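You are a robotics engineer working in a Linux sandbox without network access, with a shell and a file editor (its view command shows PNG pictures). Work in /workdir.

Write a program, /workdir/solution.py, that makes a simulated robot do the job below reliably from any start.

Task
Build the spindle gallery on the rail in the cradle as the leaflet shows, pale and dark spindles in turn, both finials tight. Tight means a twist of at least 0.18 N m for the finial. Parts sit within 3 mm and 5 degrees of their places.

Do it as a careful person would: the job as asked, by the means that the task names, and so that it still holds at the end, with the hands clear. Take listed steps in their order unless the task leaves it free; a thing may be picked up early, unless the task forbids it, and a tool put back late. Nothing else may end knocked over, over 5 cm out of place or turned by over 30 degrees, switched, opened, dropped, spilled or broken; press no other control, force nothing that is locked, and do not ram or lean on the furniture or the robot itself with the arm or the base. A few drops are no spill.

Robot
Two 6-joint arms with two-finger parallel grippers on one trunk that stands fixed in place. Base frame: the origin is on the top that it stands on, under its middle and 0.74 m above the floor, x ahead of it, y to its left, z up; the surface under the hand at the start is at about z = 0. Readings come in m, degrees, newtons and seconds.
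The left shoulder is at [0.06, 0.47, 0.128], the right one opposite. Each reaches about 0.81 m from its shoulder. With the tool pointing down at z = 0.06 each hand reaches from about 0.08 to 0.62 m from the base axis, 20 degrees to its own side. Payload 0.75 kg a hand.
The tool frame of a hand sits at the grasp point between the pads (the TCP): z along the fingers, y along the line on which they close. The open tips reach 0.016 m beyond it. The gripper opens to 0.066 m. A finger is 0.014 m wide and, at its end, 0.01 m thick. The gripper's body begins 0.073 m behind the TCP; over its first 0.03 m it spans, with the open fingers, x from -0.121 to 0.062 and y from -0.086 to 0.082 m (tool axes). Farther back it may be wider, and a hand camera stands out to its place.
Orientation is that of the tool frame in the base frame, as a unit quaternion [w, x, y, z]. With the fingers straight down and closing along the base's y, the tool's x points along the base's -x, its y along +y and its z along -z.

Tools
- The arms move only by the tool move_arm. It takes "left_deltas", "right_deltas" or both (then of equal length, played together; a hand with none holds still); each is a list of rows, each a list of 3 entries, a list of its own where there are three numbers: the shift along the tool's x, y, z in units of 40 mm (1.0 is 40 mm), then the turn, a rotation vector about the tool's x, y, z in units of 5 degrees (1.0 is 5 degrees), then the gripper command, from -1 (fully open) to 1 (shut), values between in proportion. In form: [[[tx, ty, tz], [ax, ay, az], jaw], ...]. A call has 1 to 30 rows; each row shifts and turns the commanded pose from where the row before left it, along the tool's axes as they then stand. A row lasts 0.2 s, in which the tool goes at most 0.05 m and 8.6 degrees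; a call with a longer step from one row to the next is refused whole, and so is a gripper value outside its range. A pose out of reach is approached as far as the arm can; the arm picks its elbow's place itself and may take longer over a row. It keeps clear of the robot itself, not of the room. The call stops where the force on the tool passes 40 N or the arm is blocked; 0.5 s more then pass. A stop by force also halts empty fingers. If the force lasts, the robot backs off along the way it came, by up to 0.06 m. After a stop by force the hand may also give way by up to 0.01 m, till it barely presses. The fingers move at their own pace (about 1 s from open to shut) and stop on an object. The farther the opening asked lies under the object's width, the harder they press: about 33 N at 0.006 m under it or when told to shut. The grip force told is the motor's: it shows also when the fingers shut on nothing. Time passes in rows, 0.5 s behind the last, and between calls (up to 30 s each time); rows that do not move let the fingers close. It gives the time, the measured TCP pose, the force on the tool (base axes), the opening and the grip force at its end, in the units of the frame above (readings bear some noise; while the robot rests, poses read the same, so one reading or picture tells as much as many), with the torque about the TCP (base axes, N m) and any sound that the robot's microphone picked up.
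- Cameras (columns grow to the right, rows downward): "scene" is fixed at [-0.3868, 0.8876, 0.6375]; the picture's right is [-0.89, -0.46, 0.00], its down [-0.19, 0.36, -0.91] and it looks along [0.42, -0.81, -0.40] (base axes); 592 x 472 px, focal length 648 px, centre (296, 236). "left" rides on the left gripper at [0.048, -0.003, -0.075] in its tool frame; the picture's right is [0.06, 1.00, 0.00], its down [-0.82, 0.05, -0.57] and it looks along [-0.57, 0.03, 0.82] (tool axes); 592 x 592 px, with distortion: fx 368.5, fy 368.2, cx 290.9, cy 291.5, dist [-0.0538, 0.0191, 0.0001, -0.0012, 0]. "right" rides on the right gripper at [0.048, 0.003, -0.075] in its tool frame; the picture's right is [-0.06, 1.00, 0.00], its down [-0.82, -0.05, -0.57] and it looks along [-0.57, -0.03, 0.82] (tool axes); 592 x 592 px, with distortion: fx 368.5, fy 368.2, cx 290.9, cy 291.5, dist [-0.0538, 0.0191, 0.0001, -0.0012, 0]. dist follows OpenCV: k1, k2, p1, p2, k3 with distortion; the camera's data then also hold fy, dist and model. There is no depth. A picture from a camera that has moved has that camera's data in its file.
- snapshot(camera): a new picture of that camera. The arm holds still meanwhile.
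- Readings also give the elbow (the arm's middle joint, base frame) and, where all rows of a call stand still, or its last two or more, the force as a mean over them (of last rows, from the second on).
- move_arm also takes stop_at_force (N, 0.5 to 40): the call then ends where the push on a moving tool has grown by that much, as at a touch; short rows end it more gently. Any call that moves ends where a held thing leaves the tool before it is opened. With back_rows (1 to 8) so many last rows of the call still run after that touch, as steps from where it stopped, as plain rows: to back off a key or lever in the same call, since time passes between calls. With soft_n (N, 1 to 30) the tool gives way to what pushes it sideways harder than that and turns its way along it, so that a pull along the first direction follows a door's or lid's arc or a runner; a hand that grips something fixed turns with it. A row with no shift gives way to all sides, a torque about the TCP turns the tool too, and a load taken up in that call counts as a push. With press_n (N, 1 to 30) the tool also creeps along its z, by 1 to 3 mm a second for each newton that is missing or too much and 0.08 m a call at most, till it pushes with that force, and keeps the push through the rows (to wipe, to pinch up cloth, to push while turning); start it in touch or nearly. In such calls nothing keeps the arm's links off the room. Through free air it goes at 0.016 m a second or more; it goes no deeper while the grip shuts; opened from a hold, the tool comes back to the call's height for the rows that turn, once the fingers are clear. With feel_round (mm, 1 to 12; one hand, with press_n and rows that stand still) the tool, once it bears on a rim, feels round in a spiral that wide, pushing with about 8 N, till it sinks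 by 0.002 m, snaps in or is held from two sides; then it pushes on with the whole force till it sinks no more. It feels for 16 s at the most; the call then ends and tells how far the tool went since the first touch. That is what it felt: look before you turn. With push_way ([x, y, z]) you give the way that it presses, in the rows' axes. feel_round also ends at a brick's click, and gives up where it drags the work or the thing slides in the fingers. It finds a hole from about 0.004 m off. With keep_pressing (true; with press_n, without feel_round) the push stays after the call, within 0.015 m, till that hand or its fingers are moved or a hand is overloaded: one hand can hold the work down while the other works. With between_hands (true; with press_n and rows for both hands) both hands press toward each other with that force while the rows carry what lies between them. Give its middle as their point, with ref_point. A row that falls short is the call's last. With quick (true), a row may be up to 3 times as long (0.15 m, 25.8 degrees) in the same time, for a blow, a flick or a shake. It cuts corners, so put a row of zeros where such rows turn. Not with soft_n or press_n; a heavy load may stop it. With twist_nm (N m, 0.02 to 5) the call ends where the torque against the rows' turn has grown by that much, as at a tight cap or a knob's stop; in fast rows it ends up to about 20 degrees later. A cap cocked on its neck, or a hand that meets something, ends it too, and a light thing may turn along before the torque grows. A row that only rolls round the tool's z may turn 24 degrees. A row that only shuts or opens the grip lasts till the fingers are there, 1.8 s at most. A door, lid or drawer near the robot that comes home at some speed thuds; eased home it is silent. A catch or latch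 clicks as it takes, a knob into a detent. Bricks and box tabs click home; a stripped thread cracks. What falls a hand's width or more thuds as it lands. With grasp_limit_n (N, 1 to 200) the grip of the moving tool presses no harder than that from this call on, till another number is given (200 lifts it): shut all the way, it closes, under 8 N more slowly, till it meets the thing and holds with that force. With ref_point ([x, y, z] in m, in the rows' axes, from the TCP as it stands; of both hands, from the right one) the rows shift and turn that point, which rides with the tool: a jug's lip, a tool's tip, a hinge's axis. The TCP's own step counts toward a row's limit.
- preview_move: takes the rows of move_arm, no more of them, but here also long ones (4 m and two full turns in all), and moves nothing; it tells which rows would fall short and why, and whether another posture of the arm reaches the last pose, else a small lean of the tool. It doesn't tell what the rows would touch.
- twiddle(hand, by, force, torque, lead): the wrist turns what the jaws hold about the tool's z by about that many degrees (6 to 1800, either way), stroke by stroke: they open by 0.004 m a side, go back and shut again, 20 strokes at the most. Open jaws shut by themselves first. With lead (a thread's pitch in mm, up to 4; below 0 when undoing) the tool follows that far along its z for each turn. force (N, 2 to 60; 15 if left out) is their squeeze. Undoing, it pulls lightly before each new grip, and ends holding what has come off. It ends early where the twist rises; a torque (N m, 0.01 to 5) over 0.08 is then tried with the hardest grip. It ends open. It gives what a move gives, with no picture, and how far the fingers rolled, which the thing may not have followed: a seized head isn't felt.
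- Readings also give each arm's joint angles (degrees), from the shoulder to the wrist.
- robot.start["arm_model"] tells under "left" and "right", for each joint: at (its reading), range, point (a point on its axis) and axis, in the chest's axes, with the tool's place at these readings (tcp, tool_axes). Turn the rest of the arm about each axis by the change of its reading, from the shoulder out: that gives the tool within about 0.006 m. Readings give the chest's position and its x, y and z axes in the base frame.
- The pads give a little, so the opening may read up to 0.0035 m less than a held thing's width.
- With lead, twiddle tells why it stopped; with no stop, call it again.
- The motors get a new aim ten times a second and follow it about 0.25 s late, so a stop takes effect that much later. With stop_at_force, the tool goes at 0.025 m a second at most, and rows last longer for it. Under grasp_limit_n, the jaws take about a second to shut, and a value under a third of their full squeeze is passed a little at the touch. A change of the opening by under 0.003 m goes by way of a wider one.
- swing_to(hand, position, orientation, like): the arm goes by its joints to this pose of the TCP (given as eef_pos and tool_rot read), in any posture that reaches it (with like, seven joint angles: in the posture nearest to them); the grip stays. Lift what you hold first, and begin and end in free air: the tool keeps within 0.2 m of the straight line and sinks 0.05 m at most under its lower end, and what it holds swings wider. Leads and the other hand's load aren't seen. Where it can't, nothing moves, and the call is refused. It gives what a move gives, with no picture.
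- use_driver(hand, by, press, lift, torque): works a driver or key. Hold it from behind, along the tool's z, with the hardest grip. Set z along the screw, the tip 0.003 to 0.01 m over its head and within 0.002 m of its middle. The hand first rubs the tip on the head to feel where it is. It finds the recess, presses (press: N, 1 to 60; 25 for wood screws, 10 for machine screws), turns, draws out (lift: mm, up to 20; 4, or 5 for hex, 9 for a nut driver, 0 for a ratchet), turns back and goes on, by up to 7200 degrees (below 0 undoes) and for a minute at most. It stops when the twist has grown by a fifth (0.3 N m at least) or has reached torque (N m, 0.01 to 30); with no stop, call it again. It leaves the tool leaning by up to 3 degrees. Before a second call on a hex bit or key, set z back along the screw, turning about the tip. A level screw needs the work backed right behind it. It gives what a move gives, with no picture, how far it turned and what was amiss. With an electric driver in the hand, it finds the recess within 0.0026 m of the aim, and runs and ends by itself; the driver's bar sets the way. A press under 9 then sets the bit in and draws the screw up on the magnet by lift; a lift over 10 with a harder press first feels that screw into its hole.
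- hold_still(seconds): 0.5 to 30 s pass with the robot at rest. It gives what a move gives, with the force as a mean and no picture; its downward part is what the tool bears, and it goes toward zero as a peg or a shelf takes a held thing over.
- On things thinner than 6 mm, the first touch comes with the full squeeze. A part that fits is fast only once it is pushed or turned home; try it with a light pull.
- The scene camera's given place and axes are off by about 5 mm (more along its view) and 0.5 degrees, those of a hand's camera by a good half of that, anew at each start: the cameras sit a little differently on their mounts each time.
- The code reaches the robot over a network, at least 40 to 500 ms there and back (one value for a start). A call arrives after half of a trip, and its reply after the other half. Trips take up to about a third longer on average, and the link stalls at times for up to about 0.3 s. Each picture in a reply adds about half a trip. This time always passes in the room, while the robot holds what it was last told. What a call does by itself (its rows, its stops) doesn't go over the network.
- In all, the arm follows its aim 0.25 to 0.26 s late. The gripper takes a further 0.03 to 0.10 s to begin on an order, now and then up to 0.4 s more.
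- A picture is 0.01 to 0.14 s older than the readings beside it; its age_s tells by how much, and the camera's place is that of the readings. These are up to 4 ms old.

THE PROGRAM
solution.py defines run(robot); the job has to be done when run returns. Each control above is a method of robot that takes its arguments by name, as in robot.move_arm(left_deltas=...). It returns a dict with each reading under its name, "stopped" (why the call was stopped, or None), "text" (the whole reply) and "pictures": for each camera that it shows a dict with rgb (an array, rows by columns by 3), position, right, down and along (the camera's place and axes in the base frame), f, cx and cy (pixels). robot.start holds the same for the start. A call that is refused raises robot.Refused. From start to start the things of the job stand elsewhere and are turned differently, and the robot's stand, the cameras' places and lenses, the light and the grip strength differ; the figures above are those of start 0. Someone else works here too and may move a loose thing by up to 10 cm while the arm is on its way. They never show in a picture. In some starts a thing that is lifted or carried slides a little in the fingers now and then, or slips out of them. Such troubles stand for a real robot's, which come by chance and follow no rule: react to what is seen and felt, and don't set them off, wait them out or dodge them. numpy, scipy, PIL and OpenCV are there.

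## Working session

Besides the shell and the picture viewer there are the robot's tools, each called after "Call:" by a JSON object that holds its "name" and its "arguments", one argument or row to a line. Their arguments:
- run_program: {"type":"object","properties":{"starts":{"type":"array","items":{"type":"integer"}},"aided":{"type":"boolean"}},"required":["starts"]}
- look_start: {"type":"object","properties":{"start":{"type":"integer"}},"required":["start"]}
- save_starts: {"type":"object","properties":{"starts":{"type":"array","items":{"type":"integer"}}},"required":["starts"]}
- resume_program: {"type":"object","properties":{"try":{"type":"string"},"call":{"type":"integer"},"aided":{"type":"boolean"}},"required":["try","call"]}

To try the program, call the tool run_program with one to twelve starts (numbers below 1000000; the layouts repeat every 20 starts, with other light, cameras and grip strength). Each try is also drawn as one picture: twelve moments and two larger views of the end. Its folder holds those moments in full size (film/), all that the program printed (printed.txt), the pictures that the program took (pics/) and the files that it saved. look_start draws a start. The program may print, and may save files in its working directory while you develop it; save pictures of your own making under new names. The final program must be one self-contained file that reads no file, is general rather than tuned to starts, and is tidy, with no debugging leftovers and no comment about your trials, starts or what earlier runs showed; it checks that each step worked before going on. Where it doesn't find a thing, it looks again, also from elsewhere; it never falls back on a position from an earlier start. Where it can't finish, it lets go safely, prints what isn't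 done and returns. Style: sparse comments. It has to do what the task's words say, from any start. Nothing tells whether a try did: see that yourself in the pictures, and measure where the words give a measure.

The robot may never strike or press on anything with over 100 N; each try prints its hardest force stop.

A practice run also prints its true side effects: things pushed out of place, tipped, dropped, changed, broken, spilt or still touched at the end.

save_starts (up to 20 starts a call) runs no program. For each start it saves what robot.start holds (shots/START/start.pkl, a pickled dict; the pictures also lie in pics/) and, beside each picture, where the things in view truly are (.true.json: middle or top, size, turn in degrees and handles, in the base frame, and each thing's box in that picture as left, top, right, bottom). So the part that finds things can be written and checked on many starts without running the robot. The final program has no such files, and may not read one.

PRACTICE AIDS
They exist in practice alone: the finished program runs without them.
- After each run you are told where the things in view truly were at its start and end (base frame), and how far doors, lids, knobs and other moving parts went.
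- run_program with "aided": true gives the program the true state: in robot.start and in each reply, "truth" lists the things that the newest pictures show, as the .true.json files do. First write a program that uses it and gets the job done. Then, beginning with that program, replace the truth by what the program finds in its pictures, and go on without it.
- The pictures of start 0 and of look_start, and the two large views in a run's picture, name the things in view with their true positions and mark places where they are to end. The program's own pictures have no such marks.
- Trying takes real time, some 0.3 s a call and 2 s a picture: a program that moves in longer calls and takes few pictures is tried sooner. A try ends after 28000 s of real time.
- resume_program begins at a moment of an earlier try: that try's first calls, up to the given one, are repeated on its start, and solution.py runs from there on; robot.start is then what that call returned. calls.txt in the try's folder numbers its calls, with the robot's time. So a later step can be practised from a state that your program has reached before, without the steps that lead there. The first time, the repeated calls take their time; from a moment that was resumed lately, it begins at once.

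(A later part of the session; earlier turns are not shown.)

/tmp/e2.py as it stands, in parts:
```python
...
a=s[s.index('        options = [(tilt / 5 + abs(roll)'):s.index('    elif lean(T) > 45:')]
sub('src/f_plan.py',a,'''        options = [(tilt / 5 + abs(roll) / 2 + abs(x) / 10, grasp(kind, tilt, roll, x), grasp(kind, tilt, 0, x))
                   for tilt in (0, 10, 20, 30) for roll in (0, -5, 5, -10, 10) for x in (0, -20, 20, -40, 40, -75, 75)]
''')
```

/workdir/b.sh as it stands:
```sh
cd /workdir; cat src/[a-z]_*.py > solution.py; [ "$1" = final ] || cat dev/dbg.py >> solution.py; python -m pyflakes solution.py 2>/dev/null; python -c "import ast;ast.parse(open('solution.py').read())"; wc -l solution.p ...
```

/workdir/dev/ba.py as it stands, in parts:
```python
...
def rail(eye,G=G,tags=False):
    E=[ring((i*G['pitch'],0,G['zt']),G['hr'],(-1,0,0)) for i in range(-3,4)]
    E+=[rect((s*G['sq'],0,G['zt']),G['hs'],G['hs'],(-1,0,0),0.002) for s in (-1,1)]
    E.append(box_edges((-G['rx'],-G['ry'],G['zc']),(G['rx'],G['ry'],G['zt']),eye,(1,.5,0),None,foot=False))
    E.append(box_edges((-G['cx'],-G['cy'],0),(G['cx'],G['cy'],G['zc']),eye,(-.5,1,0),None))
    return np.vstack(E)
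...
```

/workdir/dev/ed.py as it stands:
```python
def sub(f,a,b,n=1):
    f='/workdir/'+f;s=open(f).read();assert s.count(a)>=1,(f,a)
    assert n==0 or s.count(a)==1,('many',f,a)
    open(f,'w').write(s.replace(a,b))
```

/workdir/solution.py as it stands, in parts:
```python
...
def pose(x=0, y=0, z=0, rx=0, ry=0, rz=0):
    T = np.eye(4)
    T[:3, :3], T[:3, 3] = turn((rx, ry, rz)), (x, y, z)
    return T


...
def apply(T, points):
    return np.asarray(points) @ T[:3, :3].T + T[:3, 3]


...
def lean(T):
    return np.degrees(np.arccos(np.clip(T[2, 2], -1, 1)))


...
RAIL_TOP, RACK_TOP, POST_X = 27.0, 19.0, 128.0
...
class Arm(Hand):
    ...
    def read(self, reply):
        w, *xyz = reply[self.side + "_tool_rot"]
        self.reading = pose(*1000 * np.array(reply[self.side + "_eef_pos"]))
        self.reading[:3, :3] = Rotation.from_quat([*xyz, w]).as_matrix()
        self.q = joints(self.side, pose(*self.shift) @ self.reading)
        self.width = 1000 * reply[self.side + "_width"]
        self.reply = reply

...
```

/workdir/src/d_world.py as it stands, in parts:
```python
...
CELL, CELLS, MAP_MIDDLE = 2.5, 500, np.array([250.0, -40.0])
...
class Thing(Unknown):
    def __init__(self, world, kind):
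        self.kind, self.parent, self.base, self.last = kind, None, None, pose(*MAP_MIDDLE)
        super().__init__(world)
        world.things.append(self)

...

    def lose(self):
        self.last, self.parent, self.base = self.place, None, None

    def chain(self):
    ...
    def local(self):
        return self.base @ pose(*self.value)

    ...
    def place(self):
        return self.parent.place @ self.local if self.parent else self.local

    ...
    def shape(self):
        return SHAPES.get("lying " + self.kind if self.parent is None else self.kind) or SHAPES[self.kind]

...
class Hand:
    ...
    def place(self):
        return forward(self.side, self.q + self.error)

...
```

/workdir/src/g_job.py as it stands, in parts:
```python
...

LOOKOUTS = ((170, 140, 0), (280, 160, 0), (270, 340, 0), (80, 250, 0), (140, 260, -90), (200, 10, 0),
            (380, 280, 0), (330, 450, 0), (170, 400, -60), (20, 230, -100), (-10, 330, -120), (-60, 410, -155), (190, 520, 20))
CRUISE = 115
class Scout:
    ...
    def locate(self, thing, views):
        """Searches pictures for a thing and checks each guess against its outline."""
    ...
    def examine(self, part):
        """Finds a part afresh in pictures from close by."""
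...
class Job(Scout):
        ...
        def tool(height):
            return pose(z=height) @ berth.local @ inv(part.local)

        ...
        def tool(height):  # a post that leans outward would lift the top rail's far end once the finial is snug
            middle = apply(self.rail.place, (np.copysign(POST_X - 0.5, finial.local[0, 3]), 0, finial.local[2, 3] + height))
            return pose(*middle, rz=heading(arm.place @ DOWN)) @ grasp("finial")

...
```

```bash
cd /workdir; for r in runs/037*; do echo "$r $(grep '^## finial' $r/dbg.txt | awk '{printf "%s/%s ",$3,$6}')"; done; cp -r src /tmp/src_037; cat src/c_view.py
```

```text
runs/037_start101 right/0 right/50 left/0 
runs/037_start102 right/0 right/50 left/0 
runs/037_start103 right/0 left/65 right/50 left/0 
runs/037_start104 right/0 right/60 left/0 
runs/037_start108 right/0 right/55 left/0 
runs/037_start109 left/0 left/65 left/55 left/70 left/55 left/0 
# ---------------------------------------------------------------- pictures

MOUNT = {"left": pose(47.6, -2.7, -74.1, -28.07, -26.42, 83.63),
         "right": pose(47.5, 2.7, -74.9, -26.83, -28.53, 90.22)}
TONES = {name: np.log(np.array(rgb) + 10.0) for name, rgb in COLOURS.items()}
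# A fit: the correction and its covariance, the number of outline points and the share of them found, the same two
# for the points that fix the thing along its length, and a source of other guesses along that length.
Fit = namedtuple("Fit", "step spread count share witnesses lengthwise slides")


def contrast(step):
    """A difference of log colours, with its brightness part played down."""
    return step - 0.7 * step.mean(-1, keepdims=True)


def surprise(step, S):
    return step @ np.linalg.solve(S, step)


class View:
    def __init__(self, side, picture, width=66):
        self.side = side
        u, _, vt = np.linalg.svd(np.c_[picture["right"], picture["down"], picture["along"]])
        camera = pose(*1000 * np.array(picture["position"]))
        camera[:3, :3] = u @ vt
        self.tool = camera @ inv(MOUNT[side])
        self.q, self.width, self.camera = joints(side, self.tool), width, camera
        self.f = np.array([picture["f"], picture.get("fy", picture["f"])])
        self.c = np.array([picture["cx"], picture["cy"]])
        K = np.array([[self.f[0], 0, self.c[0]], [0, self.f[1], self.c[1]], [0, 0, 1]])
        self.size = np.array(picture["rgb"].shape[1::-1])
        maps = cv2.initUndistortRectifyMap(K, np.array(picture.get("dist", [0] * 5), float), None, K,
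                                           tuple(self.size.tolist()), cv2.CV_32FC1)
        sharp = cv2.remap(picture["rgb"].astype(np.float32), *maps, cv2.INTER_CUBIC, borderMode=cv2.BORDER_REPLICATE)
        self.image = cv2.GaussianBlur(np.maximum(sharp, 0), (0, 0), 0.7)

    def project(self, P):
        return P[..., :2] / np.maximum(P[..., 2:], 1) * self.f + self.c

    def sample(self, uv):
        flat = uv.astype(np.float32).reshape(len(uv), -1, 2)
        values = cv2.remap(self.image, flat, None, cv2.INTER_LINEAR, borderMode=cv2.BORDER_REPLICATE)
        return values.reshape(*uv.shape[:-1], 3)

    def inside(self, uv, margin=4):
        return ((uv > margin) & (uv < self.size - 1 - margin)).all(-1)

    def lookup(self, grid, uv):
        u = np.clip(np.round(uv), 0, self.size - 1).astype(int)
        return grid[u[..., 1], u[..., 0]]

    def tones(self, hidden):
        """Log colours over the table's own: brightness, redness and warmth."""
        tone = np.log(cv2.GaussianBlur(self.image, (0, 0), 0.8) + 10)
        free = tone[::4, ::4][~hidden[::4, ::4]]
        warmth = free[:, 0] - free[:, 2]
        tone -= np.median(free[warmth <= np.percentile(warmth, 50)], 0) if len(free) else 0
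        return tone.mean(-1), tone[..., 0] - tone[..., 1], tone[..., 0] - tone[..., 2]

    def hull(self, P):
        behind = P[:, 2] < 10
        if behind.all():
            return None
        if behind.any():
            a, b = P[behind][:, None], P[~behind][None]
            P = np.vstack([P[~behind], (a + (b - a) * (10 - a[..., 2:]) / (b - a)[..., 2:]).reshape(-1, 3)])
        uv = self.project(P)
        if (uv.max(0) < 0).any() or (uv.min(0) > self.size).any():
            return None
        return P[cv2.convexHull(uv.astype(np.float32), returnPoints=False)[:, 0]]

    def paint(self, bodies):
        """bodies: (colour, pieces in camera axes), the last on top. Gives their labels and their hulls."""
        labels, hulls = np.zeros(self.size[::-1], np.uint8), []
        for label, (colour, pieces) in enumerate(bodies, 1):
            hulls.append([h for h in map(self.hull, pieces) if h is not None and len(h) > 2])
            for h in hulls[-1]:
                corners = np.round(self.project(h) * 8).astype(np.int32)
                cv2.fillConvexPoly(labels, corners, label, shift=3)
                if colour is None:
                    cv2.polylines(labels, [corners], True, label, 12, shift=3)
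        return labels, hulls

    def outline(self, bodies, wanted):
        """Visible outline points of the wanted bodies, their outward normals and the colour step across them."""
        labels, hulls = self.paint(bodies)
        tones = np.array([TONES["table"]] + [TONES.get(colour, [np.nan] * 3) for colour, _ in bodies])
        found = [np.zeros((0, 8))]
        for k in wanted:
            for h in hulls[k]:
                uv, h2 = self.project(h), np.roll(h, -1, 0)
                along = np.roll(uv, -1, 0) - uv
                length = norm(along, axis=1) + 1e-9
                ends = np.cumsum(length)
                s = np.arange(1, ends[-1], np.clip(ends[-1] / 50, 2.5, 4.5))
                i = np.searchsorted(ends, s)
                t = (1 - (ends[i] - s) / length[i])[:, None]
                at, normal = uv[i] + t * along[i], along[i, ::-1] * (1, -1) / length[i, None]
                t = t * h[i, 2:] / (t * h[i, 2:] + (1 - t) * h2[i, 2:])
                inner, outer = self.lookup(labels, at - 1.5 * normal), self.lookup(labels, at + 2.5 * normal)
                step = contrast(tones[k + 1] - tones[outer])
                keep = self.inside(at) & (inner == k + 1) & (outer <= k) & (norm(step, axis=1) > 0.17)
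                found.append(np.c_[h[i] + t * (h2[i] - h[i]), normal, step][keep])
        found = np.vstack(found)
        return found[:, :3], found[:, 3:5], found[:, 5:] / norm(found[:, 5:], axis=1, keepdims=True)

    def profiles(self, uv, normal, step, reach):
        """Along each normal: the offsets, how well the colour step there matches, and its strength."""
        d = np.arange(-reach - 1.5, reach + 1.51, 0.5)
        across = normal[:, None, None, ::-1] * (1, -1) * np.array([-1.2, 0, 1.2])[:, None]
        colour = self.sample(uv[:, None, None] + d[:, None, None] * normal[:, None, None] + across).mean(2)
        a, b = colour[:, :-6], colour[:, 6:]
        match = (contrast(np.log((a + 10) / (b + 10))) * step[:, None]).sum(-1)
        return d[3:-3], match, norm(colour[:, 1:-5] - colour[:, 5:-1], axis=-1)

    def edges(self, uv, normal, step, reach):
        """Offset of the best edge on each normal, and the trust in it."""
        d, match, strength = self.profiles(uv, normal, step, reach + 1)
        peak = (strength[:, 1:-1] >= strength[:, :-2]) & (strength[:, 1:-1] > strength[:, 2:])
        score = peak * np.tanh(np.maximum(match[:, 1:-1], 0) / 0.25) * np.exp(-(d[1:-1] / reach) ** 2)
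        i, k = np.arange(len(uv)), score.argmax(1) + 1
        a, b, c = strength[i, k - 1], strength[i, k], strength[i, k + 1]
        shift = np.clip(0.25 * (a - c) / np.minimum(a - 2 * b + c, -1e-6), -0.5, 0.5)
        return d[k] + shift, peak[i, k - 1] * np.clip((match[i, k] - 0.02) / 0.06, 0, 1)

    def best_shift(self, uv, normal, step, spread):
        """The shift in the picture that lays an outline on its edges best."""
        reach = int(np.clip(2.5 * spread, 6, 50))
        d, match, _ = self.profiles(uv, normal, step, int(1.45 * reach))
        match = cv2.GaussianBlur(np.tanh(np.maximum(match, 0) / 0.2).astype(np.float32), (15, 1), 3)
        grid = np.mgrid[-reach:reach + 1:2, -reach:reach + 1:2].reshape(2, -1).T
        k = np.clip(np.round((grid @ normal.T - d[0]) * 2).astype(int), 0, len(d) - 1)
        score = match[np.arange(len(uv)), k].mean(1) * np.exp(-0.03 * (norm(grid, axis=1) / spread) ** 2)
        return grid[score.argmax()]

    def slopes(self, M, P, normal):
        """How far outline points move along their normals with the six motions of the frame M."""
        g = normal * self.f / P[:, 2:]
        g = np.c_[g, -(g * P[:, :2]).sum(1) / P[:, 2]]
        return np.c_[g @ M[:3, :3], np.radians(np.cross(P - M[:3, 3], g) @ M[:3, :3])]

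    def best_slides(self, P, normal, step, way, weight):
        """The two shifts along way, other than none, that lay an outline on edges best."""
        shifts = np.arange(-45, 45, np.clip(np.median(P[:, 2]) / self.f[0], 0.4, 1))
        uv = self.project(P + shifts[:, None, None] * way)
        ratio = (self.sample(uv - 2 * normal) + 10) / (self.sample(uv + 2 * normal) + 10)
        match = np.tanh(np.maximum((contrast(np.log(ratio)) * step).sum(-1), 0) / 0.2)
        score, found = np.where(self.inside(uv), match, 0.5) @ weight, [0]
        for _ in range(2):
            score[abs(shifts - found[-1]) < 3] = 0
            found.append(shifts[score.argmax()])
        return found[1:]

    def settle(self, M0, S, scene, x, reaches):
        """Draws the outline onto the edges near it, starting from the correction x."""
        weight = inv(S)
        for reach in reaches:
            M = M0 @ pose(*x)
            P, normal, step = self.outline(*scene(M))
            if len(P) < 12:
                return Fit(x, S, len(P), 0.0, 0, 0.0, None)
            J = self.slopes(M, P, normal)
            offset, trust = self.edges(self.project(P), normal, step, max(reach, 3))
            dx = np.zeros(6)
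            for _ in range(6):
                w = trust / (1 + ((J @ dx - offset) / (0.3 * reach)) ** 2) * min(1, 120 / len(P))
                H = J.T @ (w[:, None] * J) + weight
                dx = np.linalg.solve(H, J.T @ (w * offset) - weight @ x)
            x = x + dx
        found = (trust > 0.5) & (abs(J @ dx - offset) < 0.9 + 0.4 * self.f[0] / P[:, 2])
        flow = np.array([self.project(P + way) - self.project(P) for way in M[:3, :3].T])
        across = ((flow * normal).sum(-1) / (norm(flow, axis=-1) + 1e-9)) ** 2
        axis = across.sum(1).argmin()
        witnesses = across[axis].sum() + 6
        lengthwise = (across[axis] @ found + 6 * found.mean()) / witnesses
        slides = lambda: [pose(*np.eye(3)[axis] * d) for d in self.best_slides(P, normal, step, M[:3, axis], across[axis])]
        return Fit(x, inv(H), len(P), found.mean(), witnesses, lengthwise, slides)

    def fit(self, M0, S, scene, widest=20):
        """Fits a pose, expected at M0 in camera axes with covariance S. scene(M) gives the bodies and those to fit."""
        x, reaches = np.zeros(6), (5, 4, 3, 2)
        P, normal, step = self.outline(*scene(M0))
        if len(P) >= 12:
            J = self.slopes(M0, P, normal)
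            spread = min(widest, np.median(np.sqrt((J @ S * J).sum(1))))
            if spread > 3:
                offset = normal @ self.best_shift(self.project(P), normal, step, spread)
                x, reaches = np.linalg.solve(J.T @ J / len(P) + inv(S), J.T @ offset / len(P)), (8, 6, 4, 3, 2)
        first = best = self.settle(M0, S, scene, x, reaches)
        if first.share > 0.3 and first.lengthwise < 0.8:  # long edges and rows of holes also fit where they are not
            for slide in first.slides():
                start = unpose(pose(*first.step) @ slide)
                other = self.settle(M0, S + np.outer(start - first.step, start - first.step), scene, start, (6, 4, 3, 2))
                needed = max(0.12, (surprise(other.step, S) - surprise(first.step, S)) / (6 * other.witnesses + 1))
                if other.share > best.share and other.lengthwise > max(best.lengthwise, first.lengthwise + needed, 0.65):
                    best = other
        return best
```

```bash
cd /workdir; sh b.sh final; awk 'length>122 {print FILENAME": "FNR": "length}' solution.py; grep -n "#" solution.py | grep -v "# ------" | cut -c1-170; grep -n "open(\|pickle\|print(\|truth\|import " solution.py; sed -n '/def find/,/def survey/p' solution.py; sed -n '/def lay_anew/,/^# ---/p' solution.py
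```

```text
1585 solution.py
solution.py: 323: 123
solution.py: 589: 123
solution.py: 1026: 127
solution.py: 1168: 124
solution.py: 1172: 125
solution.py: 1460: 124
116:# A shape is a list of bodies, each a colour and convex pieces, in the order that they cover one another.
153:# A fit: the correction and its covariance, the number of outline points and the share of them found, the same two
154:# for the points that fix the thing along its length, and a source of other guesses along that length.
337:        if first.share > 0.3 and first.lengthwise < 0.8:  # long edges and rows of holes also fit where they are not
621:# How a thing looks from above: the height of its top, patches (stuff, x, y, half length, half width, weight), the turn
622:# after which these repeat, and the poses in which it may rest there.
728:        wider = (width - self.width) / 2 * abs(inward @ T[:3, 1])  # the robot answers for the present opening
897:# For each part: its width, the opening to reach round it, the height of the grip on it, the step of its symmetry.
1247:# For each part: the points that have to find their holes, and how far they sink from there to the seat.
1364:        stalled = height < 0 or not arrived and np.ptp(off[:, 2]) < 3  # the joints' friction alone can end a guarded move
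1378:            for y in (35, -35) if part is self.top else ():  # it hides the gallery from straight above
1459:        def tool(height):  # a post that leans outward would lift the top rail's far end once the finial is snug
1495:            elif arm.roll(49, step=5, twist_nm=max(0.25 - 0.02 * tries, 0.19)):  # slipping pads creep off in long strokes
2:import re
3:from collections import namedtuple
4:from functools import lru_cache
6:import cv2
7:import numpy as np
8:from numpy.linalg import inv, norm
9:from scipy.spatial.transform import Rotation
1557:                print("Trouble:", trouble)
1575:                print("Trouble:", trouble)
1583:        print("Not done: the parts were not all found, so nothing was built")
1585:        print("Not done:", kind)
    def find(self, thing):
        """Tries the pictures at hand, then looks from one place after another, near where the thing was last seen first."""
        spots = self.lookouts("left") + self.lookouts("right")
        spots.sort(key=lambda spot: norm(thing.last[:2, 3] - spot[1:3] - turn((0, 0, spot[3]))[:2, 0] * 40))
        dropped = thing.kind == "finial" and (thing.last[2, 3] > 30 or lean(thing.last) > 45)
        while not (self.views and self.locate(thing, self.views) and (not (dropped or thing.fallen) or self.examine(thing))):
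            if not spots:
                raise Trouble(f"the {thing.kind} is nowhere to be seen")
            self.lookout(*spots.pop(0))

    def survey(self):
    def lay_anew(self, part, goals):
        """A route that lays a fallen part down so that it can then be stood up at one of the goals. May be None."""
        for yaw in range(0, 360, 45):
            for berth in self.table_berths(part, pose(rz=yaw) @ PATTERNS[part.kind].rests[-1])[:3]:
                first = self.route(part, part.place, berth, np.inf)
                if first.side and any(self.route(part, berth.local, goal, np.inf).side for goal in goals):
                    return first

    def plan(self, parts, goal, stopovers):
        """The best route for one of the parts: to the goal or, where that is hard, to a stopover. May be None."""
        best = Route(np.inf)
        for part in parts:
            best = min(best, self.route(part, part.place, goal, best.cost), key=lambda r: r.cost)
        for part in parts:
            for berth in stopovers(part) if best.cost > 18 else ():
                onward = self.route(part, berth_place(berth), goal, best.cost - 8)
                first = self.route(part, part.place, berth, best.cost - 8) if onward.side else onward
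                if first.side:
                    best = first._replace(cost=max(first.cost, onward.cost) + 8)
        if best.side:
            return best
        return next(filter(None, (self.lay_anew(p, [goal] + stopovers(p)[:4]) for p in parts if p.fallen)), None)
# ---------------------------------------------------------------- finding things
```

```bash
cd /workdir; cat > /tmp/e4.py <<'EOF'
exec(open('/workdir/dev/ed.py').read())
sub('src/d_world.py','''        self.kind, self.parent, self.base, self.last = kind, None, None, pose(*MAP_MIDDLE)
''','''        self.kind, self.parent, self.base = kind, None, None
        self.last, self.dropped = pose(*MAP_MIDDLE), False
''')
sub('src/d_world.py','''    def lose(self):
''','''    def lose(self):
        self.dropped |= self.fallen or self.place[2, 3] > 30
''')
sub('src/g_job.py','''        """Tries the pictures at hand, then looks from one place after another, near where the thing was last seen first."""
''','''        """Tries the pictures at hand, then looks from one place after another, nearest to its last place first."""
''')
sub('src/g_job.py','''        dropped = thing.kind == "finial" and (thing.last[2, 3] > 30 or lean(thing.last) > 45)
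        while not (self.views and self.locate(thing, self.views) and (not (dropped or thing.fallen) or self.examine(thing))):
            if not spots:
''','''        doubtful = thing.kind == "finial" and thing.dropped  # from afar it looks much the same however it lies
        while True:
            if self.views and self.locate(thing, self.views) and (not (doubtful or thing.fallen) or self.examine(thing)):
                return
            if not spots:
''')
sub('src/g_job.py','''LOOKOUTS = ((170, 140, 0), (280, 160, 0), (270, 340, 0), (80, 250, 0), (140, 260, -90), (200, 10, 0),
            (380, 280, 0), (330, 450, 0), (170, 400, -60), (20, 230, -100), (-10, 330, -120), (-60, 410, -155), (190, 520, 20))''','''LOOKOUTS = ((170, 140, 0), (280, 160, 0), (270, 340, 0), (80, 250, 0), (140, 260, -90), (200, 10, 0), (380, 280, 0),
            (330, 450, 0), (170, 400, -60), (20, 230, -100), (-10, 330, -120), (-60, 410, -155), (190, 520, 20))''')
sub('src/g_job.py','''        def tool(height):  # a post that leans outward would lift the top rail's far end once the finial is snug
            middle = apply(self.rail.place, (np.copysign(POST_X - 0.5, finial.local[0, 3]), 0, finial.local[2, 3] + height))
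''','''        def tool(height):  # a post that leans outward would lift the top rail's far end once the finial is snug
            x, _, z = finial.local[:3, 3]
            middle = apply(self.rail.place, (np.copysign(POST_X - 0.5, x), 0, z + height))
''')
EOF
python /tmp/e4.py; sh b.sh final; awk 'length>122 {print FNR": "$0}' solution.py; cp solution.py /tmp/final_a.py
```

```text
1590 solution.py
323:         slides = lambda: [pose(*np.eye(3)[axis] * d) for d in self.best_slides(P, normal, step, M[:3, axis], across[axis])]
591:             weight = (view.inside(uv) & (P[..., 2] > 30) & view.lookup(stuffs["seen"], uv)) * (300 / norm(P, axis=-1)) ** 6
```

Call:
{"name": "run_program", "arguments": {
  "starts": [220,221,222,223,224,225,226,227,228,229,230,231]
}}

```text
start 220: the program ran to its end; ended at 810 s after 526 calls; force stops 0; side effects: none; picture: runs/038_start220/film.png
truly, at the start (base frame, m): top rail middle [0.324, -0.176, 0.008], turned -102.0 degrees; pale spindle middle [0.158, 0.213, 0.047], turned -65.0 degrees; dark spindle middle [0.188, 0.147, 0.047], turned -65.0 degrees; pale spindle middle [0.173, 0.18, 0.047], turned -65.0 degrees; dark spindle middle [0.203, 0.114, 0.047], turned -65.0 degrees; pale spindle middle [0.239, 0.17, 0.047], turned -65.0 degrees; dark spindle middle [0.209, 0.236, 0.047], turned -65.0 degrees; pale spindle middle [0.224, 0.203, 0.047], turned -65.0 degrees; corner post middle [0.218, -0.329, 0.054], turned -125.0 degrees; corner post middle [0.177, -0.386, 0.054], turned -125.0 degrees; finial middle [0.057, -0.258, 0.018], turned 67.0 degrees; finial middle [0.124, -0.104, 0.018], turned -138.0 degrees; spindle rack middle [0.206, 0.175, 0.01], turned -65.0 degrees; bottom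 rail middle [0.24, -0.088, 0.018], turned -90.0 degrees; leaflet middle [0.512, -0.12, 0.133], turned -90.0 degrees; post rack middle [0.197, -0.357, 0.01], turned -125.0 degrees
truly, at the end (base frame, m): top rail middle [0.24, -0.087, 0.091], turned -90.0 degrees; pale spindle middle [0.24, -0.178, 0.055], turned -122.0 degrees; dark spindle middle [0.24, -0.087, 0.055], turned -90.0 degrees; pale spindle middle [0.24, -0.118, 0.055], turned -104.0 degrees; dark spindle middle [0.24, -0.147, 0.055], turned -58.0 degrees; pale spindle middle [0.24, 0.003, 0.055], turned -90.0 degrees; dark spindle middle [0.24, -0.027, 0.055], turned -105.0 degrees; pale spindle middle [0.24, -0.057, 0.055], turned -89.0 degrees; corner post middle [0.24, 0.04, 0.062], turned -92.0 degrees; corner post middle [0.24, -0.215, 0.062], turned -92.0 degrees; finial middle [0.24, -0.215, 0.117], turned 11.0 degrees; finial middle [0.24, 0.041, 0.117], turned -176.0 degrees; post rack middle [0.196, -0.358, 0.01], turned -125.0 degrees; spindle rack middle [0.205, 0.178, 0.01], turned -65.0 degrees; leaflet middle [0.512, -0.12, 0.133], turned -90.0 degrees
Trouble: the finial is not where it was

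start 221: the program ran to its end; ended at 861 s after 577 calls; force stops 0; side effects: none; picture: runs/038_start221/film.png
truly, at the start (base frame, m): top rail middle [0.319, -0.037, 0.008], turned -91.0 degrees; pale spindle middle [0.202, 0.267, 0.047], turned -57.0 degrees; dark spindle middle [0.242, 0.207, 0.047], turned -57.0 degrees; pale spindle middle [0.222, 0.237, 0.047], turned -57.0 degrees; dark spindle middle [0.261, 0.177, 0.047], turned -57.0 degrees; pale spindle middle [0.289, 0.238, 0.047], turned -57.0 degrees; dark spindle middle [0.249, 0.298, 0.047], turned -57.0 degrees; pale spindle middle [0.269, 0.268, 0.047], turned -57.0 degrees; corner post middle [0.266, -0.328, 0.054], turned -94.0 degrees; corner post middle [0.261, -0.397, 0.054], turned -94.0 degrees; finial middle [0.352, -0.261, 0.018], turned -21.0 degrees; finial middle [0.38, -0.338, 0.018], turned 8.0 degrees; leaflet middle [0.492, -0.085, 0.133], turned -92.0 degrees; spindle rack middle [0.255, 0.237, 0.01], turned -57.0 degrees; bottom rail middle [0.24, -0.088, 0.018], turned -90.0 degrees; post rack middle [0.263, -0.363, 0.01], turned -94.0 degrees
truly, at the end (base frame, m): top rail middle [0.241, -0.088, 0.091], turned -90.0 degrees; pale spindle middle [0.241, -0.178, 0.055], turned -102.0 degrees; dark spindle middle [0.24, -0.088, 0.055], turned -90.0 degrees; pale spindle middle [0.241, -0.118, 0.055], turned -104.0 degrees; dark spindle middle [0.24, -0.028, 0.055], turned -90.0 degrees; pale spindle middle [0.24, 0.002, 0.055], turned -77.0 degrees; dark spindle middle [0.241, -0.147, 0.055], turned -77.0 degrees; pale spindle middle [0.24, -0.058, 0.055], turned -88.0 degrees; corner post middle [0.241, -0.215, 0.062], turned -2.0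 degrees; corner post middle [0.241, 0.04, 0.062], turned -2.0 degrees; finial middle [0.241, -0.215, 0.117], turned -40.0 degrees; finial middle [0.241, 0.04, 0.117], turned 162.0 degrees; post rack middle [0.261, -0.365, 0.01], turned -95.0 degrees; spindle rack middle [0.252, 0.239, 0.01], turned -57.0 degrees

start 222: the program ran to its end; ended at 1001 s after 524 calls; force stops 0; side effects: none; picture: runs/038_start222/film.png
truly, at the start (base frame, m): top rail middle [0.458, -0.119, 0.008], turned -85.0 degrees; pale spindle middle [0.266, 0.274, 0.047], turned -122.0 degrees; dark spindle middle [0.228, 0.213, 0.047], turned -122.0 degrees; pale spindle middle [0.247, 0.244, 0.047], turned -122.0 degrees; dark spindle middle [0.209, 0.183, 0.047], turned -122.0 degrees; pale spindle middle [0.275, 0.183, 0.047], turned -122.0 degrees; dark spindle middle [0.314, 0.244, 0.047], turned -122.0 degrees; pale spindle middle [0.295, 0.214, 0.047], turned -122.0 degrees; corner post middle [0.406, -0.37, 0.054], turned -117.0 degrees; corner post middle [0.374, -0.432, 0.054], turned -117.0 degrees; finial middle [0.221, -0.45, 0.018], turned 32.0 degrees; finial middle [0.168, -0.274, 0.018], turned 161.0 degrees; post rack middle [0.39, -0.401, 0.01], turned -117.0 degrees; bottom rail middle [0.34, -0.088, 0.018], turned -90.0 degrees; spindle rack middle [0.261, 0.214, 0.01], turned -122.0 degrees; leaflet middle [0.603, -0.117, 0.133], turned -91.0 degrees
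truly, at the end (base frame, m): top rail middle [0.34, -0.088, 0.091], turned -90.0 degrees; pale spindle middle [0.34, -0.117, 0.055], turned -76.0 degrees; dark spindle middle [0.34, -0.028, 0.055], turned -149.0 degrees; pale spindle middle [0.34, -0.058, 0.055], turned -89.0 degrees; dark spindle middle [0.34, -0.147, 0.055], turned 123.0 degrees; pale spindle middle [0.34, -0.177, 0.055], turned 91.0 degrees; dark spindle middle [0.34, -0.088, 0.055], turned -106.0 degrees; pale spindle middle [0.34, 0.002, 0.055], turned -90.0 degrees; corner post middle [0.34, -0.215, 0.062], turned -92.0 degrees; corner post middle [0.34, 0.04, 0.062], turned -2.0 degrees; finial middle [0.34, -0.215, 0.117], turned 56.0 degrees; finial middle [0.34, 0.04, 0.117], turned 139.0 degrees; post rack middle [0.39, -0.401, 0.01], turned -117.0 degrees; spindle rack middle [0.259, 0.215, 0.01], turned -123.0 degrees

start 223: the program ran to its end; ended at 878 s after 537 calls; force stops 0; side effects: none; picture: runs/038_start223/film.png
truly, at the start (base frame, m): top rail middle [0.365, -0.194, 0.008], turned -92.0 degrees; pale spindle middle [0.314, 0.263, 0.047], turned -91.0 degrees; dark spindle middle [0.313, 0.191, 0.047], turned -91.0 degrees; pale spindle middle [0.313, 0.227, 0.047], turned -91.0 degrees; dark spindle middle [0.312, 0.155, 0.047], turned -91.0 degrees; pale spindle middle [0.369, 0.19, 0.047], turned -91.0 degrees; dark spindle middle [0.37, 0.262, 0.047], turned -91.0 degrees; pale spindle middle [0.369, 0.226, 0.047], turned -91.0 degrees; corner post middle [0.288, -0.353, 0.054], turned -116.0 degrees; corner post middle [0.257, -0.416, 0.054], turned -116.0 degrees; finial middle [0.153, -0.108, 0.018], turned -19.0 degrees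; finial middle [0.5, -0.364, 0.018], turned 175.0 degrees; leaflet middle [0.523, 0.04, 0.133], turned -86.0 degrees; spindle rack middle [0.341, 0.209, 0.01], turned -91.0 degrees; bottom rail middle [0.29, -0.088, 0.018], turned -90.0 degrees; post rack middle [0.272, -0.385, 0.01], turned -116.0 degrees
truly, at the end (base frame, m): top rail middle [0.29, -0.087, 0.091], turned -90.0 degrees; pale spindle middle [0.29, -0.178, 0.055], turned -77.0 degrees; dark spindle middle [0.29, -0.088, 0.055], turned -104.0 degrees; pale spindle middle [0.29, -0.118, 0.055], turned -90.0 degrees; dark spindle middle [0.29, -0.028, 0.055], turned -120.0 degrees; pale spindle middle [0.29, -0.058, 0.055], turned -76.0 degrees; dark spindle middle [0.29, -0.148, 0.055], turned -180.0 degrees; pale spindle middle [0.29, 0.002, 0.055], turned -90.0 degrees; corner post middle [0.29, 0.04, 0.062], turned -92.0 degrees; corner post middle [0.29, -0.216, 0.062], turned -2.0 degrees; finial middle [0.29, 0.04, 0.117], turned -53.0 degrees; finial middle [0.291, -0.216, 0.117], turned -177.0 degrees; post rack middle [0.27, -0.384, 0.01], turned -115.0 degrees; spindle rack middle [0.338, 0.21, 0.01], turned -90.0 degrees

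start 224: the program ran to its end; ended at 846 s after 540 calls; force stops 0; side effects: none; picture: runs/038_start224/film.png
truly, at the start (base frame, m): top rail middle [0.389, -0.061, 0.008], turned -92.0 degrees; pale spindle middle [0.204, 0.305, 0.047], turned -51.0 degrees; dark spindle middle [0.249, 0.249, 0.047], turned -51.0 degrees; pale spindle middle [0.226, 0.277, 0.047], turned -51.0 degrees; dark spindle middle [0.271, 0.221, 0.047], turned -51.0 degrees; pale spindle middle [0.292, 0.284, 0.047], turned -51.0 degrees; dark spindle middle [0.247, 0.34, 0.047], turned -51.0 degrees; pale spindle middle [0.27, 0.312, 0.047], turned -51.0 degrees; corner post middle [0.2, -0.299, 0.054], turned -59.0 degrees; corner post middle [0.236, -0.359, 0.054], turned -59.0 degrees; finial middle [0.181, -0.166, 0.018], turned 109.0 degrees; finial middle [0.428, -0.401, 0.018], turned -25.0 degrees; spindle rack middle [0.259, 0.28, 0.01], turned -51.0 degrees; bottom rail middle [0.29, -0.038, 0.018], turned -90.0 degrees; leaflet middle [0.539, -0.035, 0.133], turned -94.0 degrees; post rack middle [0.218, -0.329, 0.01], turned -59.0 degrees
truly, at the end (base frame, m): top rail middle [0.291, -0.038, 0.091], turned -90.0 degrees; pale spindle middle [0.29, -0.128, 0.055], turned -103.0 degrees; dark spindle middle [0.29, 0.022, 0.055], turned -90.0 degrees; pale spindle middle [0.29, -0.068, 0.055], turned -75.0 degrees; dark spindle middle [0.29, -0.038, 0.055], turned -89.0 degrees; pale spindle middle [0.29, 0.052, 0.055], turned -90.0 degrees; dark spindle middle [0.29, -0.098, 0.055], turned -101.0 degrees; pale spindle middle [0.29, -0.008, 0.055], turned -59.0 degrees; corner post middle [0.291, -0.165, 0.062], turned -2.0 degrees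; corner post middle [0.29, 0.09, 0.062], turned -2.0 degrees; finial middle [0.29, 0.09, 0.117], turned 53.0 degrees; post rack middle [0.217, -0.33, 0.01], turned -59.0 degrees; spindle rack middle [0.256, 0.281, 0.01], turned -52.0 degrees; guide disc middle [0.36, -0.768, 0.006], turned -90.0 degrees

start 225: the program ran to its end; ended at 902 s after 559 calls; force stops 0; side effects: none; picture: runs/038_start225/film.png
truly, at the start (base frame, m): top rail middle [0.435, -0.24, 0.008], turned -101.0 degrees; pale spindle middle [0.369, 0.213, 0.047], turned -67.0 degrees; dark spindle middle [0.397, 0.147, 0.047], turned -67.0 degrees; pale spindle middle [0.383, 0.18, 0.047], turned -67.0 degrees; dark spindle middle [0.411, 0.114, 0.047], turned -67.0 degrees; pale spindle middle [0.448, 0.169, 0.047], turned -67.0 degrees; dark spindle middle [0.42, 0.235, 0.047], turned -67.0 degrees; pale spindle middle [0.434, 0.202, 0.047], turned -67.0 degrees; corner post middle [0.289, -0.364, 0.054], turned -70.0 degrees; corner post middle [0.313, -0.43, 0.054], turned -70.0 degrees; finial middle [0.153, -0.251, 0.018], turned -112.0 degrees; finial middle [0.165, -0.103, 0.018], turned -31.0 degrees; spindle rack middle [0.416, 0.174, 0.01], turned -67.0 degrees; bottom rail middle [0.34, -0.088, 0.018], turned -90.0 degrees; post rack middle [0.301, -0.397, 0.01], turned -70.0 degrees; leaflet middle [0.608, -0.106, 0.133], turned -92.0 degrees
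truly, at the end (base frame, m): top rail middle [0.34, -0.088, 0.091], turned -90.0 degrees; pale spindle middle [0.34, -0.178, 0.055], turned -59.0 degrees; dark spindle middle [0.34, -0.088, 0.055], turned -91.0 degrees; pale spindle middle [0.34, -0.118, 0.055], turned -75.0 degrees; dark spindle middle [0.34, -0.028, 0.055], turned -104.0 degrees; pale spindle middle [0.34, -0.058, 0.055], turned -76.0 degrees; dark spindle middle [0.34, -0.148, 0.055], turned -122.0 degrees; pale spindle middle [0.34, 0.002, 0.055], turned -90.0 degrees; corner post middle [0.34, 0.04, 0.062], turned -2.0 degrees; corner post middle [0.34, -0.216, 0.062], turned -92.0 degrees; finial middle [0.34, 0.04, 0.117], turned -143.0 degrees; finial middle [0.34, -0.216, 0.117], turned -77.0 degrees; post rack middle [0.3, -0.396, 0.01], turned -70.0 degrees; spindle rack middle [0.413, 0.177, 0.01], turned -66.0 degrees

start 226: the program ran to its end; ended at 860 s after 595 calls; force stops 0; side effects: none; picture: runs/038_start226/film.png
truly, at the start (base frame, m): top rail middle [0.292, -0.083, 0.008], turned -106.0 degrees; pale spindle middle [0.06, 0.341, 0.047], turned -98.0 degrees; dark spindle middle [0.05, 0.269, 0.047], turned -98.0 degrees; pale spindle middle [0.055, 0.305, 0.047], turned -98.0 degrees; dark spindle middle [0.045, 0.234, 0.047], turned -98.0 degrees; pale spindle middle [0.105, 0.262, 0.047], turned -98.0 degrees; dark spindle middle [0.115, 0.333, 0.047], turned -98.0 degrees; pale spindle middle [0.11, 0.297, 0.047], turned -98.0 degrees; corner post middle [0.181, -0.276, 0.054], turned -85.0 degrees; corner post middle [0.186, -0.346, 0.054], turned -85.0 degrees; finial middle [0.019, -0.287, 0.018], turned 35.0 degrees;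 finial middle [0.284, -0.466, 0.018], turned 27.0 degrees; leaflet middle [0.462, -0.062, 0.133], turned -89.0 degrees; bottom rail middle [0.19, -0.038, 0.018], turned -90.0 degrees; spindle rack middle [0.08, 0.283, 0.01], turned -98.0 degrees; post rack middle [0.184, -0.311, 0.01], turned -85.0 degrees
truly, at the end (base frame, m): top rail middle [0.191, -0.038, 0.091], turned -90.0 degrees; pale spindle middle [0.19, 0.053, 0.055], turned -104.0 degrees; dark spindle middle [0.19, -0.097, 0.055], turned -105.0 degrees; pale spindle middle [0.19, -0.067, 0.055], turned -146.0 degrees; dark spindle middle [0.19, 0.023, 0.055], turned -90.0 degrees; pale spindle middle [0.19, -0.127, 0.055], turned -88.0 degrees; dark spindle middle [0.19, -0.037, 0.055], turned -121.0 degrees; pale spindle middle [0.19, -0.007, 0.055], turned -103.0 degrees; corner post middle [0.19, 0.09, 0.062], turned -92.0 degrees; corner post middle [0.19, -0.165, 0.062], turned -2.0 degrees; finial middle [0.19, -0.165, 0.117], turned 1.0 degrees; finial middle [0.19, 0.09, 0.117], turned 77.0 degrees; post rack middle [0.183, -0.313, 0.01], turned -86.0 degrees; spindle rack middle [0.079, 0.284, 0.01], turned -98.0 degrees

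start 227: the program ran to its end; ended at 974 s after 597 calls; force stops 0; side effects: none; picture: runs/038_start227/film.png
truly, at the start (base frame, m): top rail middle [0.38, 0.059, 0.008], turned -93.0 degrees; pale spindle middle [0.239, 0.402, 0.047], turned -89.0 degrees; dark spindle middle [0.24, 0.33, 0.047], turned -89.0 degrees; pale spindle middle [0.239, 0.366, 0.047], turned -89.0 degrees; dark spindle middle [0.24, 0.294, 0.047], turned -89.0 degrees; pale spindle middle [0.296, 0.331, 0.047], turned -89.0 degrees; dark spindle middle [0.295, 0.403, 0.047], turned -89.0 degrees; pale spindle middle [0.295, 0.367, 0.047], turned -89.0 degrees; corner post middle [0.252, -0.218, 0.054], turned -124.0 degrees; corner post middle [0.213, -0.276, 0.054], turned -124.0 degrees; finial middle [0.125, -0.337, 0.018], turned -67.0 degrees; bottom rail middle [0.29, 0.012, 0.018], turned -90.0 degrees; spindle rack middle [0.267, 0.348, 0.01], turned -89.0 degrees; leaflet middle [0.538, -0.065, 0.133], turned -85.0 degrees; post rack middle [0.232, -0.247, 0.01], turned -124.0 degrees
truly, at the end (base frame, m): top rail middle [0.291, 0.012, 0.091], turned -90.0 degrees; pale spindle middle [0.291, -0.078, 0.055], turned -108.0 degrees; dark spindle middle [0.29, 0.072, 0.055], turned -135.0 degrees; pale spindle middle [0.29, 0.042, 0.055], turned -59.0 degrees; dark spindle middle [0.29, 0.012, 0.055], turned -90.0 degrees; pale spindle middle [0.29, -0.018, 0.055], turned -90.0 degrees; dark spindle middle [0.29, -0.048, 0.055], turned -166.0 degrees; pale spindle middle [0.29, 0.102, 0.055], turned -90.0 degrees; corner post middle [0.29, 0.14, 0.062], turned -2.0 degrees; corner post middle [0.291, -0.116, 0.062], turned -92.0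 degrees; finial middle [0.291, -0.116, 0.117], turned -5.0 degrees; finial middle [0.291, 0.14, 0.117], turned -99.0 degrees; spindle rack middle [0.26, 0.35, 0.01], turned -88.0 degrees; post rack middle [0.232, -0.247, 0.01], turned -124.0 degrees; guide disc middle [0.36, -0.718, 0.006], turned -90.0 degrees
Trouble: the top rail is not where it was

start 228: the program ran to its end; ended at 884 s after 527 calls; force stops 0; side effects: none; picture: runs/038_start228/film.png
truly, at the start (base frame, m): top rail middle [0.375, -0.046, 0.008], turned -86.0 degrees; pale spindle middle [0.283, 0.3, 0.047], turned -88.0 degrees; dark spindle middle [0.285, 0.228, 0.047], turned -88.0 degrees; pale spindle middle [0.284, 0.264, 0.047], turned -88.0 degrees; dark spindle middle [0.286, 0.192, 0.047], turned -88.0 degrees; pale spindle middle [0.341, 0.23, 0.047], turned -88.0 degrees; dark spindle middle [0.339, 0.302, 0.047], turned -88.0 degrees; pale spindle middle [0.34, 0.266, 0.047], turned -88.0 degrees; corner post middle [0.237, -0.296, 0.054], turned -87.0 degrees; corner post middle [0.241, -0.366, 0.054], turned -87.0 degrees; finial middle [0.523, -0.223, 0.018], turned -44.0 degrees; finial middle [0.069, -0.137, 0.018], turned 175.0 degrees; bottom rail middle [0.29, -0.038, 0.018], turned -90.0 degrees; leaflet middle [0.526, 0.069, 0.133], turned -89.0 degrees; spindle rack middle [0.312, 0.247, 0.01], turned -88.0 degrees; post rack middle [0.239, -0.331, 0.01], turned -87.0 degrees
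truly, at the end (base frame, m): top rail middle [0.29, -0.037, 0.091], turned -90.0 degrees; dark spindle middle [0.29, 0.022, 0.055], turned -135.0 degrees; pale spindle middle [0.29, 0.052, 0.055], turned -149.0 degrees; pale spindle middle [0.29, -0.008, 0.055], turned -165.0 degrees; corner post middle [0.29, -0.166, 0.062], turned -2.0 degrees; corner post middle [0.29, 0.091, 0.062], turned -2.0 degrees; finial middle [0.29, 0.091, 0.117], turned 49.0 degrees; finial middle [0.29, -0.166, 0.117], turned 169.0 degrees; post rack middle [0.239, -0.333, 0.01], turned -86.0 degrees; spindle rack middle [0.309, 0.25, 0.01], turned -88.0 degrees; guide disc middle [0.36, -0.768, 0.006], turned -90.0 degrees

start 229: the program ran to its end; ended at 917 s after 505 calls; force stops 0; side effects: none; picture: runs/038_start229/film.png
truly, at the start (base frame, m): top rail middle [0.123, 0.194, 0.008], turned 68.0 degrees; pale spindle middle [0.323, 0.327, 0.047], turned -93.0 degrees; dark spindle middle [0.319, 0.255, 0.047], turned -93.0 degrees; pale spindle middle [0.321, 0.291, 0.047], turned -93.0 degrees; dark spindle middle [0.317, 0.219, 0.047], turned -93.0 degrees; pale spindle middle [0.375, 0.252, 0.047], turned -93.0 degrees; dark spindle middle [0.379, 0.324, 0.047], turned -93.0 degrees; pale spindle middle [0.377, 0.288, 0.047], turned -93.0 degrees; corner post middle [0.393, -0.205, 0.054], turned -87.0 degrees; corner post middle [0.397, -0.275, 0.054], turned -87.0 degrees; finial middle [0.191, -0.207, 0.018], turned 64.0 degrees; finial middle [0.192, -0.083, 0.018], turned 42.0 degrees; bottom rail middle [0.29, 0.012, 0.018], turned -90.0 degrees; leaflet middle [0.529, 0.064, 0.133], turned -86.0 degrees; spindle rack middle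 [0.348, 0.272, 0.01], turned -93.0 degrees; post rack middle [0.395, -0.24, 0.01], turned -87.0 degrees
truly, at the end (base frame, m): top rail middle [0.29, 0.013, 0.091], turned 90.0 degrees; pale spindle middle [0.29, -0.078, 0.055], turned -102.0 degrees; dark spindle middle [0.29, 0.073, 0.055], turned -135.0 degrees; pale spindle middle [0.29, 0.042, 0.055], turned -59.0 degrees; dark spindle middle [0.29, 0.013, 0.055], turned -90.0 degrees; pale spindle middle [0.29, -0.018, 0.055], turned -58.0 degrees; dark spindle middle [0.29, -0.048, 0.055], turned 169.0 degrees; pale spindle middle [0.29, 0.103, 0.055], turned -90.0 degrees; corner post middle [0.29, 0.141, 0.062], turned -2.0 degrees; corner post middle [0.29, -0.116, 0.062], turned -2.0 degrees; finial middle [0.29, -0.116, 0.117], turned 23.0 degrees; finial middle [0.29, 0.141, 0.117], turned 97.0 degrees; spindle rack middle [0.347, 0.272, 0.01], turned -93.0 degrees; post rack middle [0.394, -0.24, 0.01], turned -87.0 degrees; guide disc middle [0.36, -0.718, 0.006], turned -90.0 degrees; rubber drum middle [0.36, -0.818, 0.025], turned -90.0 degrees
Trouble: the finial is not where it was

start 230: the program ran to its end; ended at 971 s after 567 calls; force stops 0; side effects: none; picture: runs/038_start230/film.png
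truly, at the start (base frame, m): top rail middle [0.444, 0.064, 0.008], turned 91.0 degrees; pale spindle middle [0.323, 0.252, 0.047], turned -85.0 degrees; dark spindle middle [0.329, 0.181, 0.047], turned -85.0 degrees; pale spindle middle [0.326, 0.217, 0.047], turned -85.0 degrees; dark spindle middle [0.332, 0.145, 0.047], turned -85.0 degrees; pale spindle middle [0.385, 0.186, 0.047], turned -85.0 degrees; dark spindle middle [0.378, 0.257, 0.047], turned -85.0 degrees; pale spindle middle [0.382, 0.222, 0.047], turned -85.0 degrees; corner post middle [0.341, -0.375, 0.054], turned -106.0 degrees; corner post middle [0.321, -0.442, 0.054], turned -106.0 degrees; finial middle [0.242, -0.081, 0.018], turned -104.0 degrees; finial middle [0.174, -0.188, 0.018], turned 144.0 degrees; spindle rack middle [0.355, 0.201, 0.01], turned -85.0 degrees; bottom rail middle [0.34, -0.088, 0.018], turned -90.0 degrees; leaflet middle [0.589, -0.114, 0.133], turned -90.0 degrees; post rack middle [0.331, -0.409, 0.01], turned -106.0 degrees
truly, at the end (base frame, m): top rail middle [0.34, -0.087, 0.091], turned 90.0 degrees; pale spindle middle [0.34, -0.177, 0.055], turned -76.0 degrees; dark spindle middle [0.34, -0.087, 0.055], turned -90.0 degrees; pale spindle middle [0.34, -0.117, 0.055], turned -76.0 degrees; dark spindle middle [0.34, -0.027, 0.055], turned -121.0 degrees; pale spindle middle [0.34, -0.057, 0.055], turned 136.0 degrees; dark spindle middle [0.34, -0.147, 0.055], turned -134.0 degrees; pale spindle middle [0.34, 0.003, 0.055], turned -90.0 degrees; corner post middle [0.341, -0.216, 0.062], turned -92.0 degrees; corner post middle [0.34, 0.041, 0.062], turned -2.0 degrees; finial middle [0.34, 0.041, 0.117], turned -156.0 degrees; finial middle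 [0.341, -0.216, 0.117], turned 145.0 degrees; post rack middle [0.329, -0.409, 0.01], turned -107.0 degrees; spindle rack middle [0.353, 0.201, 0.01], turned -84.0 degrees

start 231: the program ran to its end; ended at 807 s after 505 calls; force stops 0; side effects: none; picture: runs/038_start231/film.png
truly, at the start (base frame, m): top rail middle [0.298, -0.012, 0.008], turned -95.0 degrees; pale spindle middle [0.048, 0.228, 0.047], turned -94.0 degrees; dark spindle middle [0.043, 0.156, 0.047], turned -94.0 degrees; pale spindle middle [0.045, 0.192, 0.047], turned -94.0 degrees; dark spindle middle [0.04, 0.12, 0.047], turned -94.0 degrees; pale spindle middle [0.099, 0.153, 0.047], turned -94.0 degrees; dark spindle middle [0.104, 0.224, 0.047], turned -94.0 degrees; pale spindle middle [0.101, 0.189, 0.047], turned -94.0 degrees; corner post middle [0.212, -0.324, 0.054], turned -119.0 degrees; corner post middle [0.178, -0.385, 0.054], turned -119.0 degrees; finial middle [0.329, -0.338, 0.018], turned -167.0 degrees; finial middle [0.002, -0.321, 0.018], turned -34.0 degrees; leaflet middle [0.442, -0.054, 0.133], turned -92.0 degrees; post rack middle [0.195, -0.354, 0.01], turned -119.0 degrees; bottom rail middle [0.19, -0.088, 0.018], turned -90.0 degrees; spindle rack middle [0.072, 0.172, 0.01], turned -94.0 degrees
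truly, at the end (base frame, m): top rail middle [0.19, -0.087, 0.091], turned -90.0 degrees; pale spindle middle [0.19, -0.117, 0.055], turned -90.0 degrees; dark spindle middle [0.19, -0.087, 0.055], turned -90.0 degrees; pale spindle middle [0.19, -0.057, 0.055], turned -90.0 degrees; dark spindle middle [0.19, -0.027, 0.055], turned -166.0 degrees; pale spindle middle [0.19, -0.177, 0.055], turned 90.0 degrees; dark spindle middle [0.19, -0.147, 0.055], turned -135.0 degrees; pale spindle middle [0.19, 0.003, 0.055], turned -90.0 degrees; corner post middle [0.19, 0.041, 0.062], turned -92.0 degrees; corner post middle [0.19, -0.216, 0.062], turned -92.0 degrees; finial middle [0.19, -0.216, 0.117], turned -108.0 degrees; finial middle [0.19, 0.041, 0.117], turned -75.0 degrees; post rack middle [0.193, -0.356, 0.01], turned -119.0 degrees
```

```bash
cd /workdir; ls runs/038_start224/film | tail -4; python - <<'E'
import glob,cv2,numpy as np
rows=[]
for s in (224,228):
    d=f'runs/038_start{s}'
    film=sorted(glob.glob(d+'/film/*.png'));pics=sorted(glob.glob(d+'/pics/*.png'))
    ims=[cv2.imread(film[-1])]
    if s==224: ims+= [cv2.imread(pics[-1])[::-1,::-1],cv2.imread(pics[-2])[::-1,::-1]]
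    else: ims+=[cv2.imread(film[-3]),cv2.imread(film[-5])]
    rows.append(np.hstack([cv2.resize(i,(int(i.shape[1]*400/i.shape[0]),400)) for i in ims]))
w=max(r.shape[1] for r in rows);cv2.imwrite('/tmp/a.png',np.vstack([np.pad(r,((0,0),(0,w-r.shape[1]),(0,0))) for r in rows]))
E
```

```text
08_427s.png
09_530s.png
10_738s.png
11_846s.png
```

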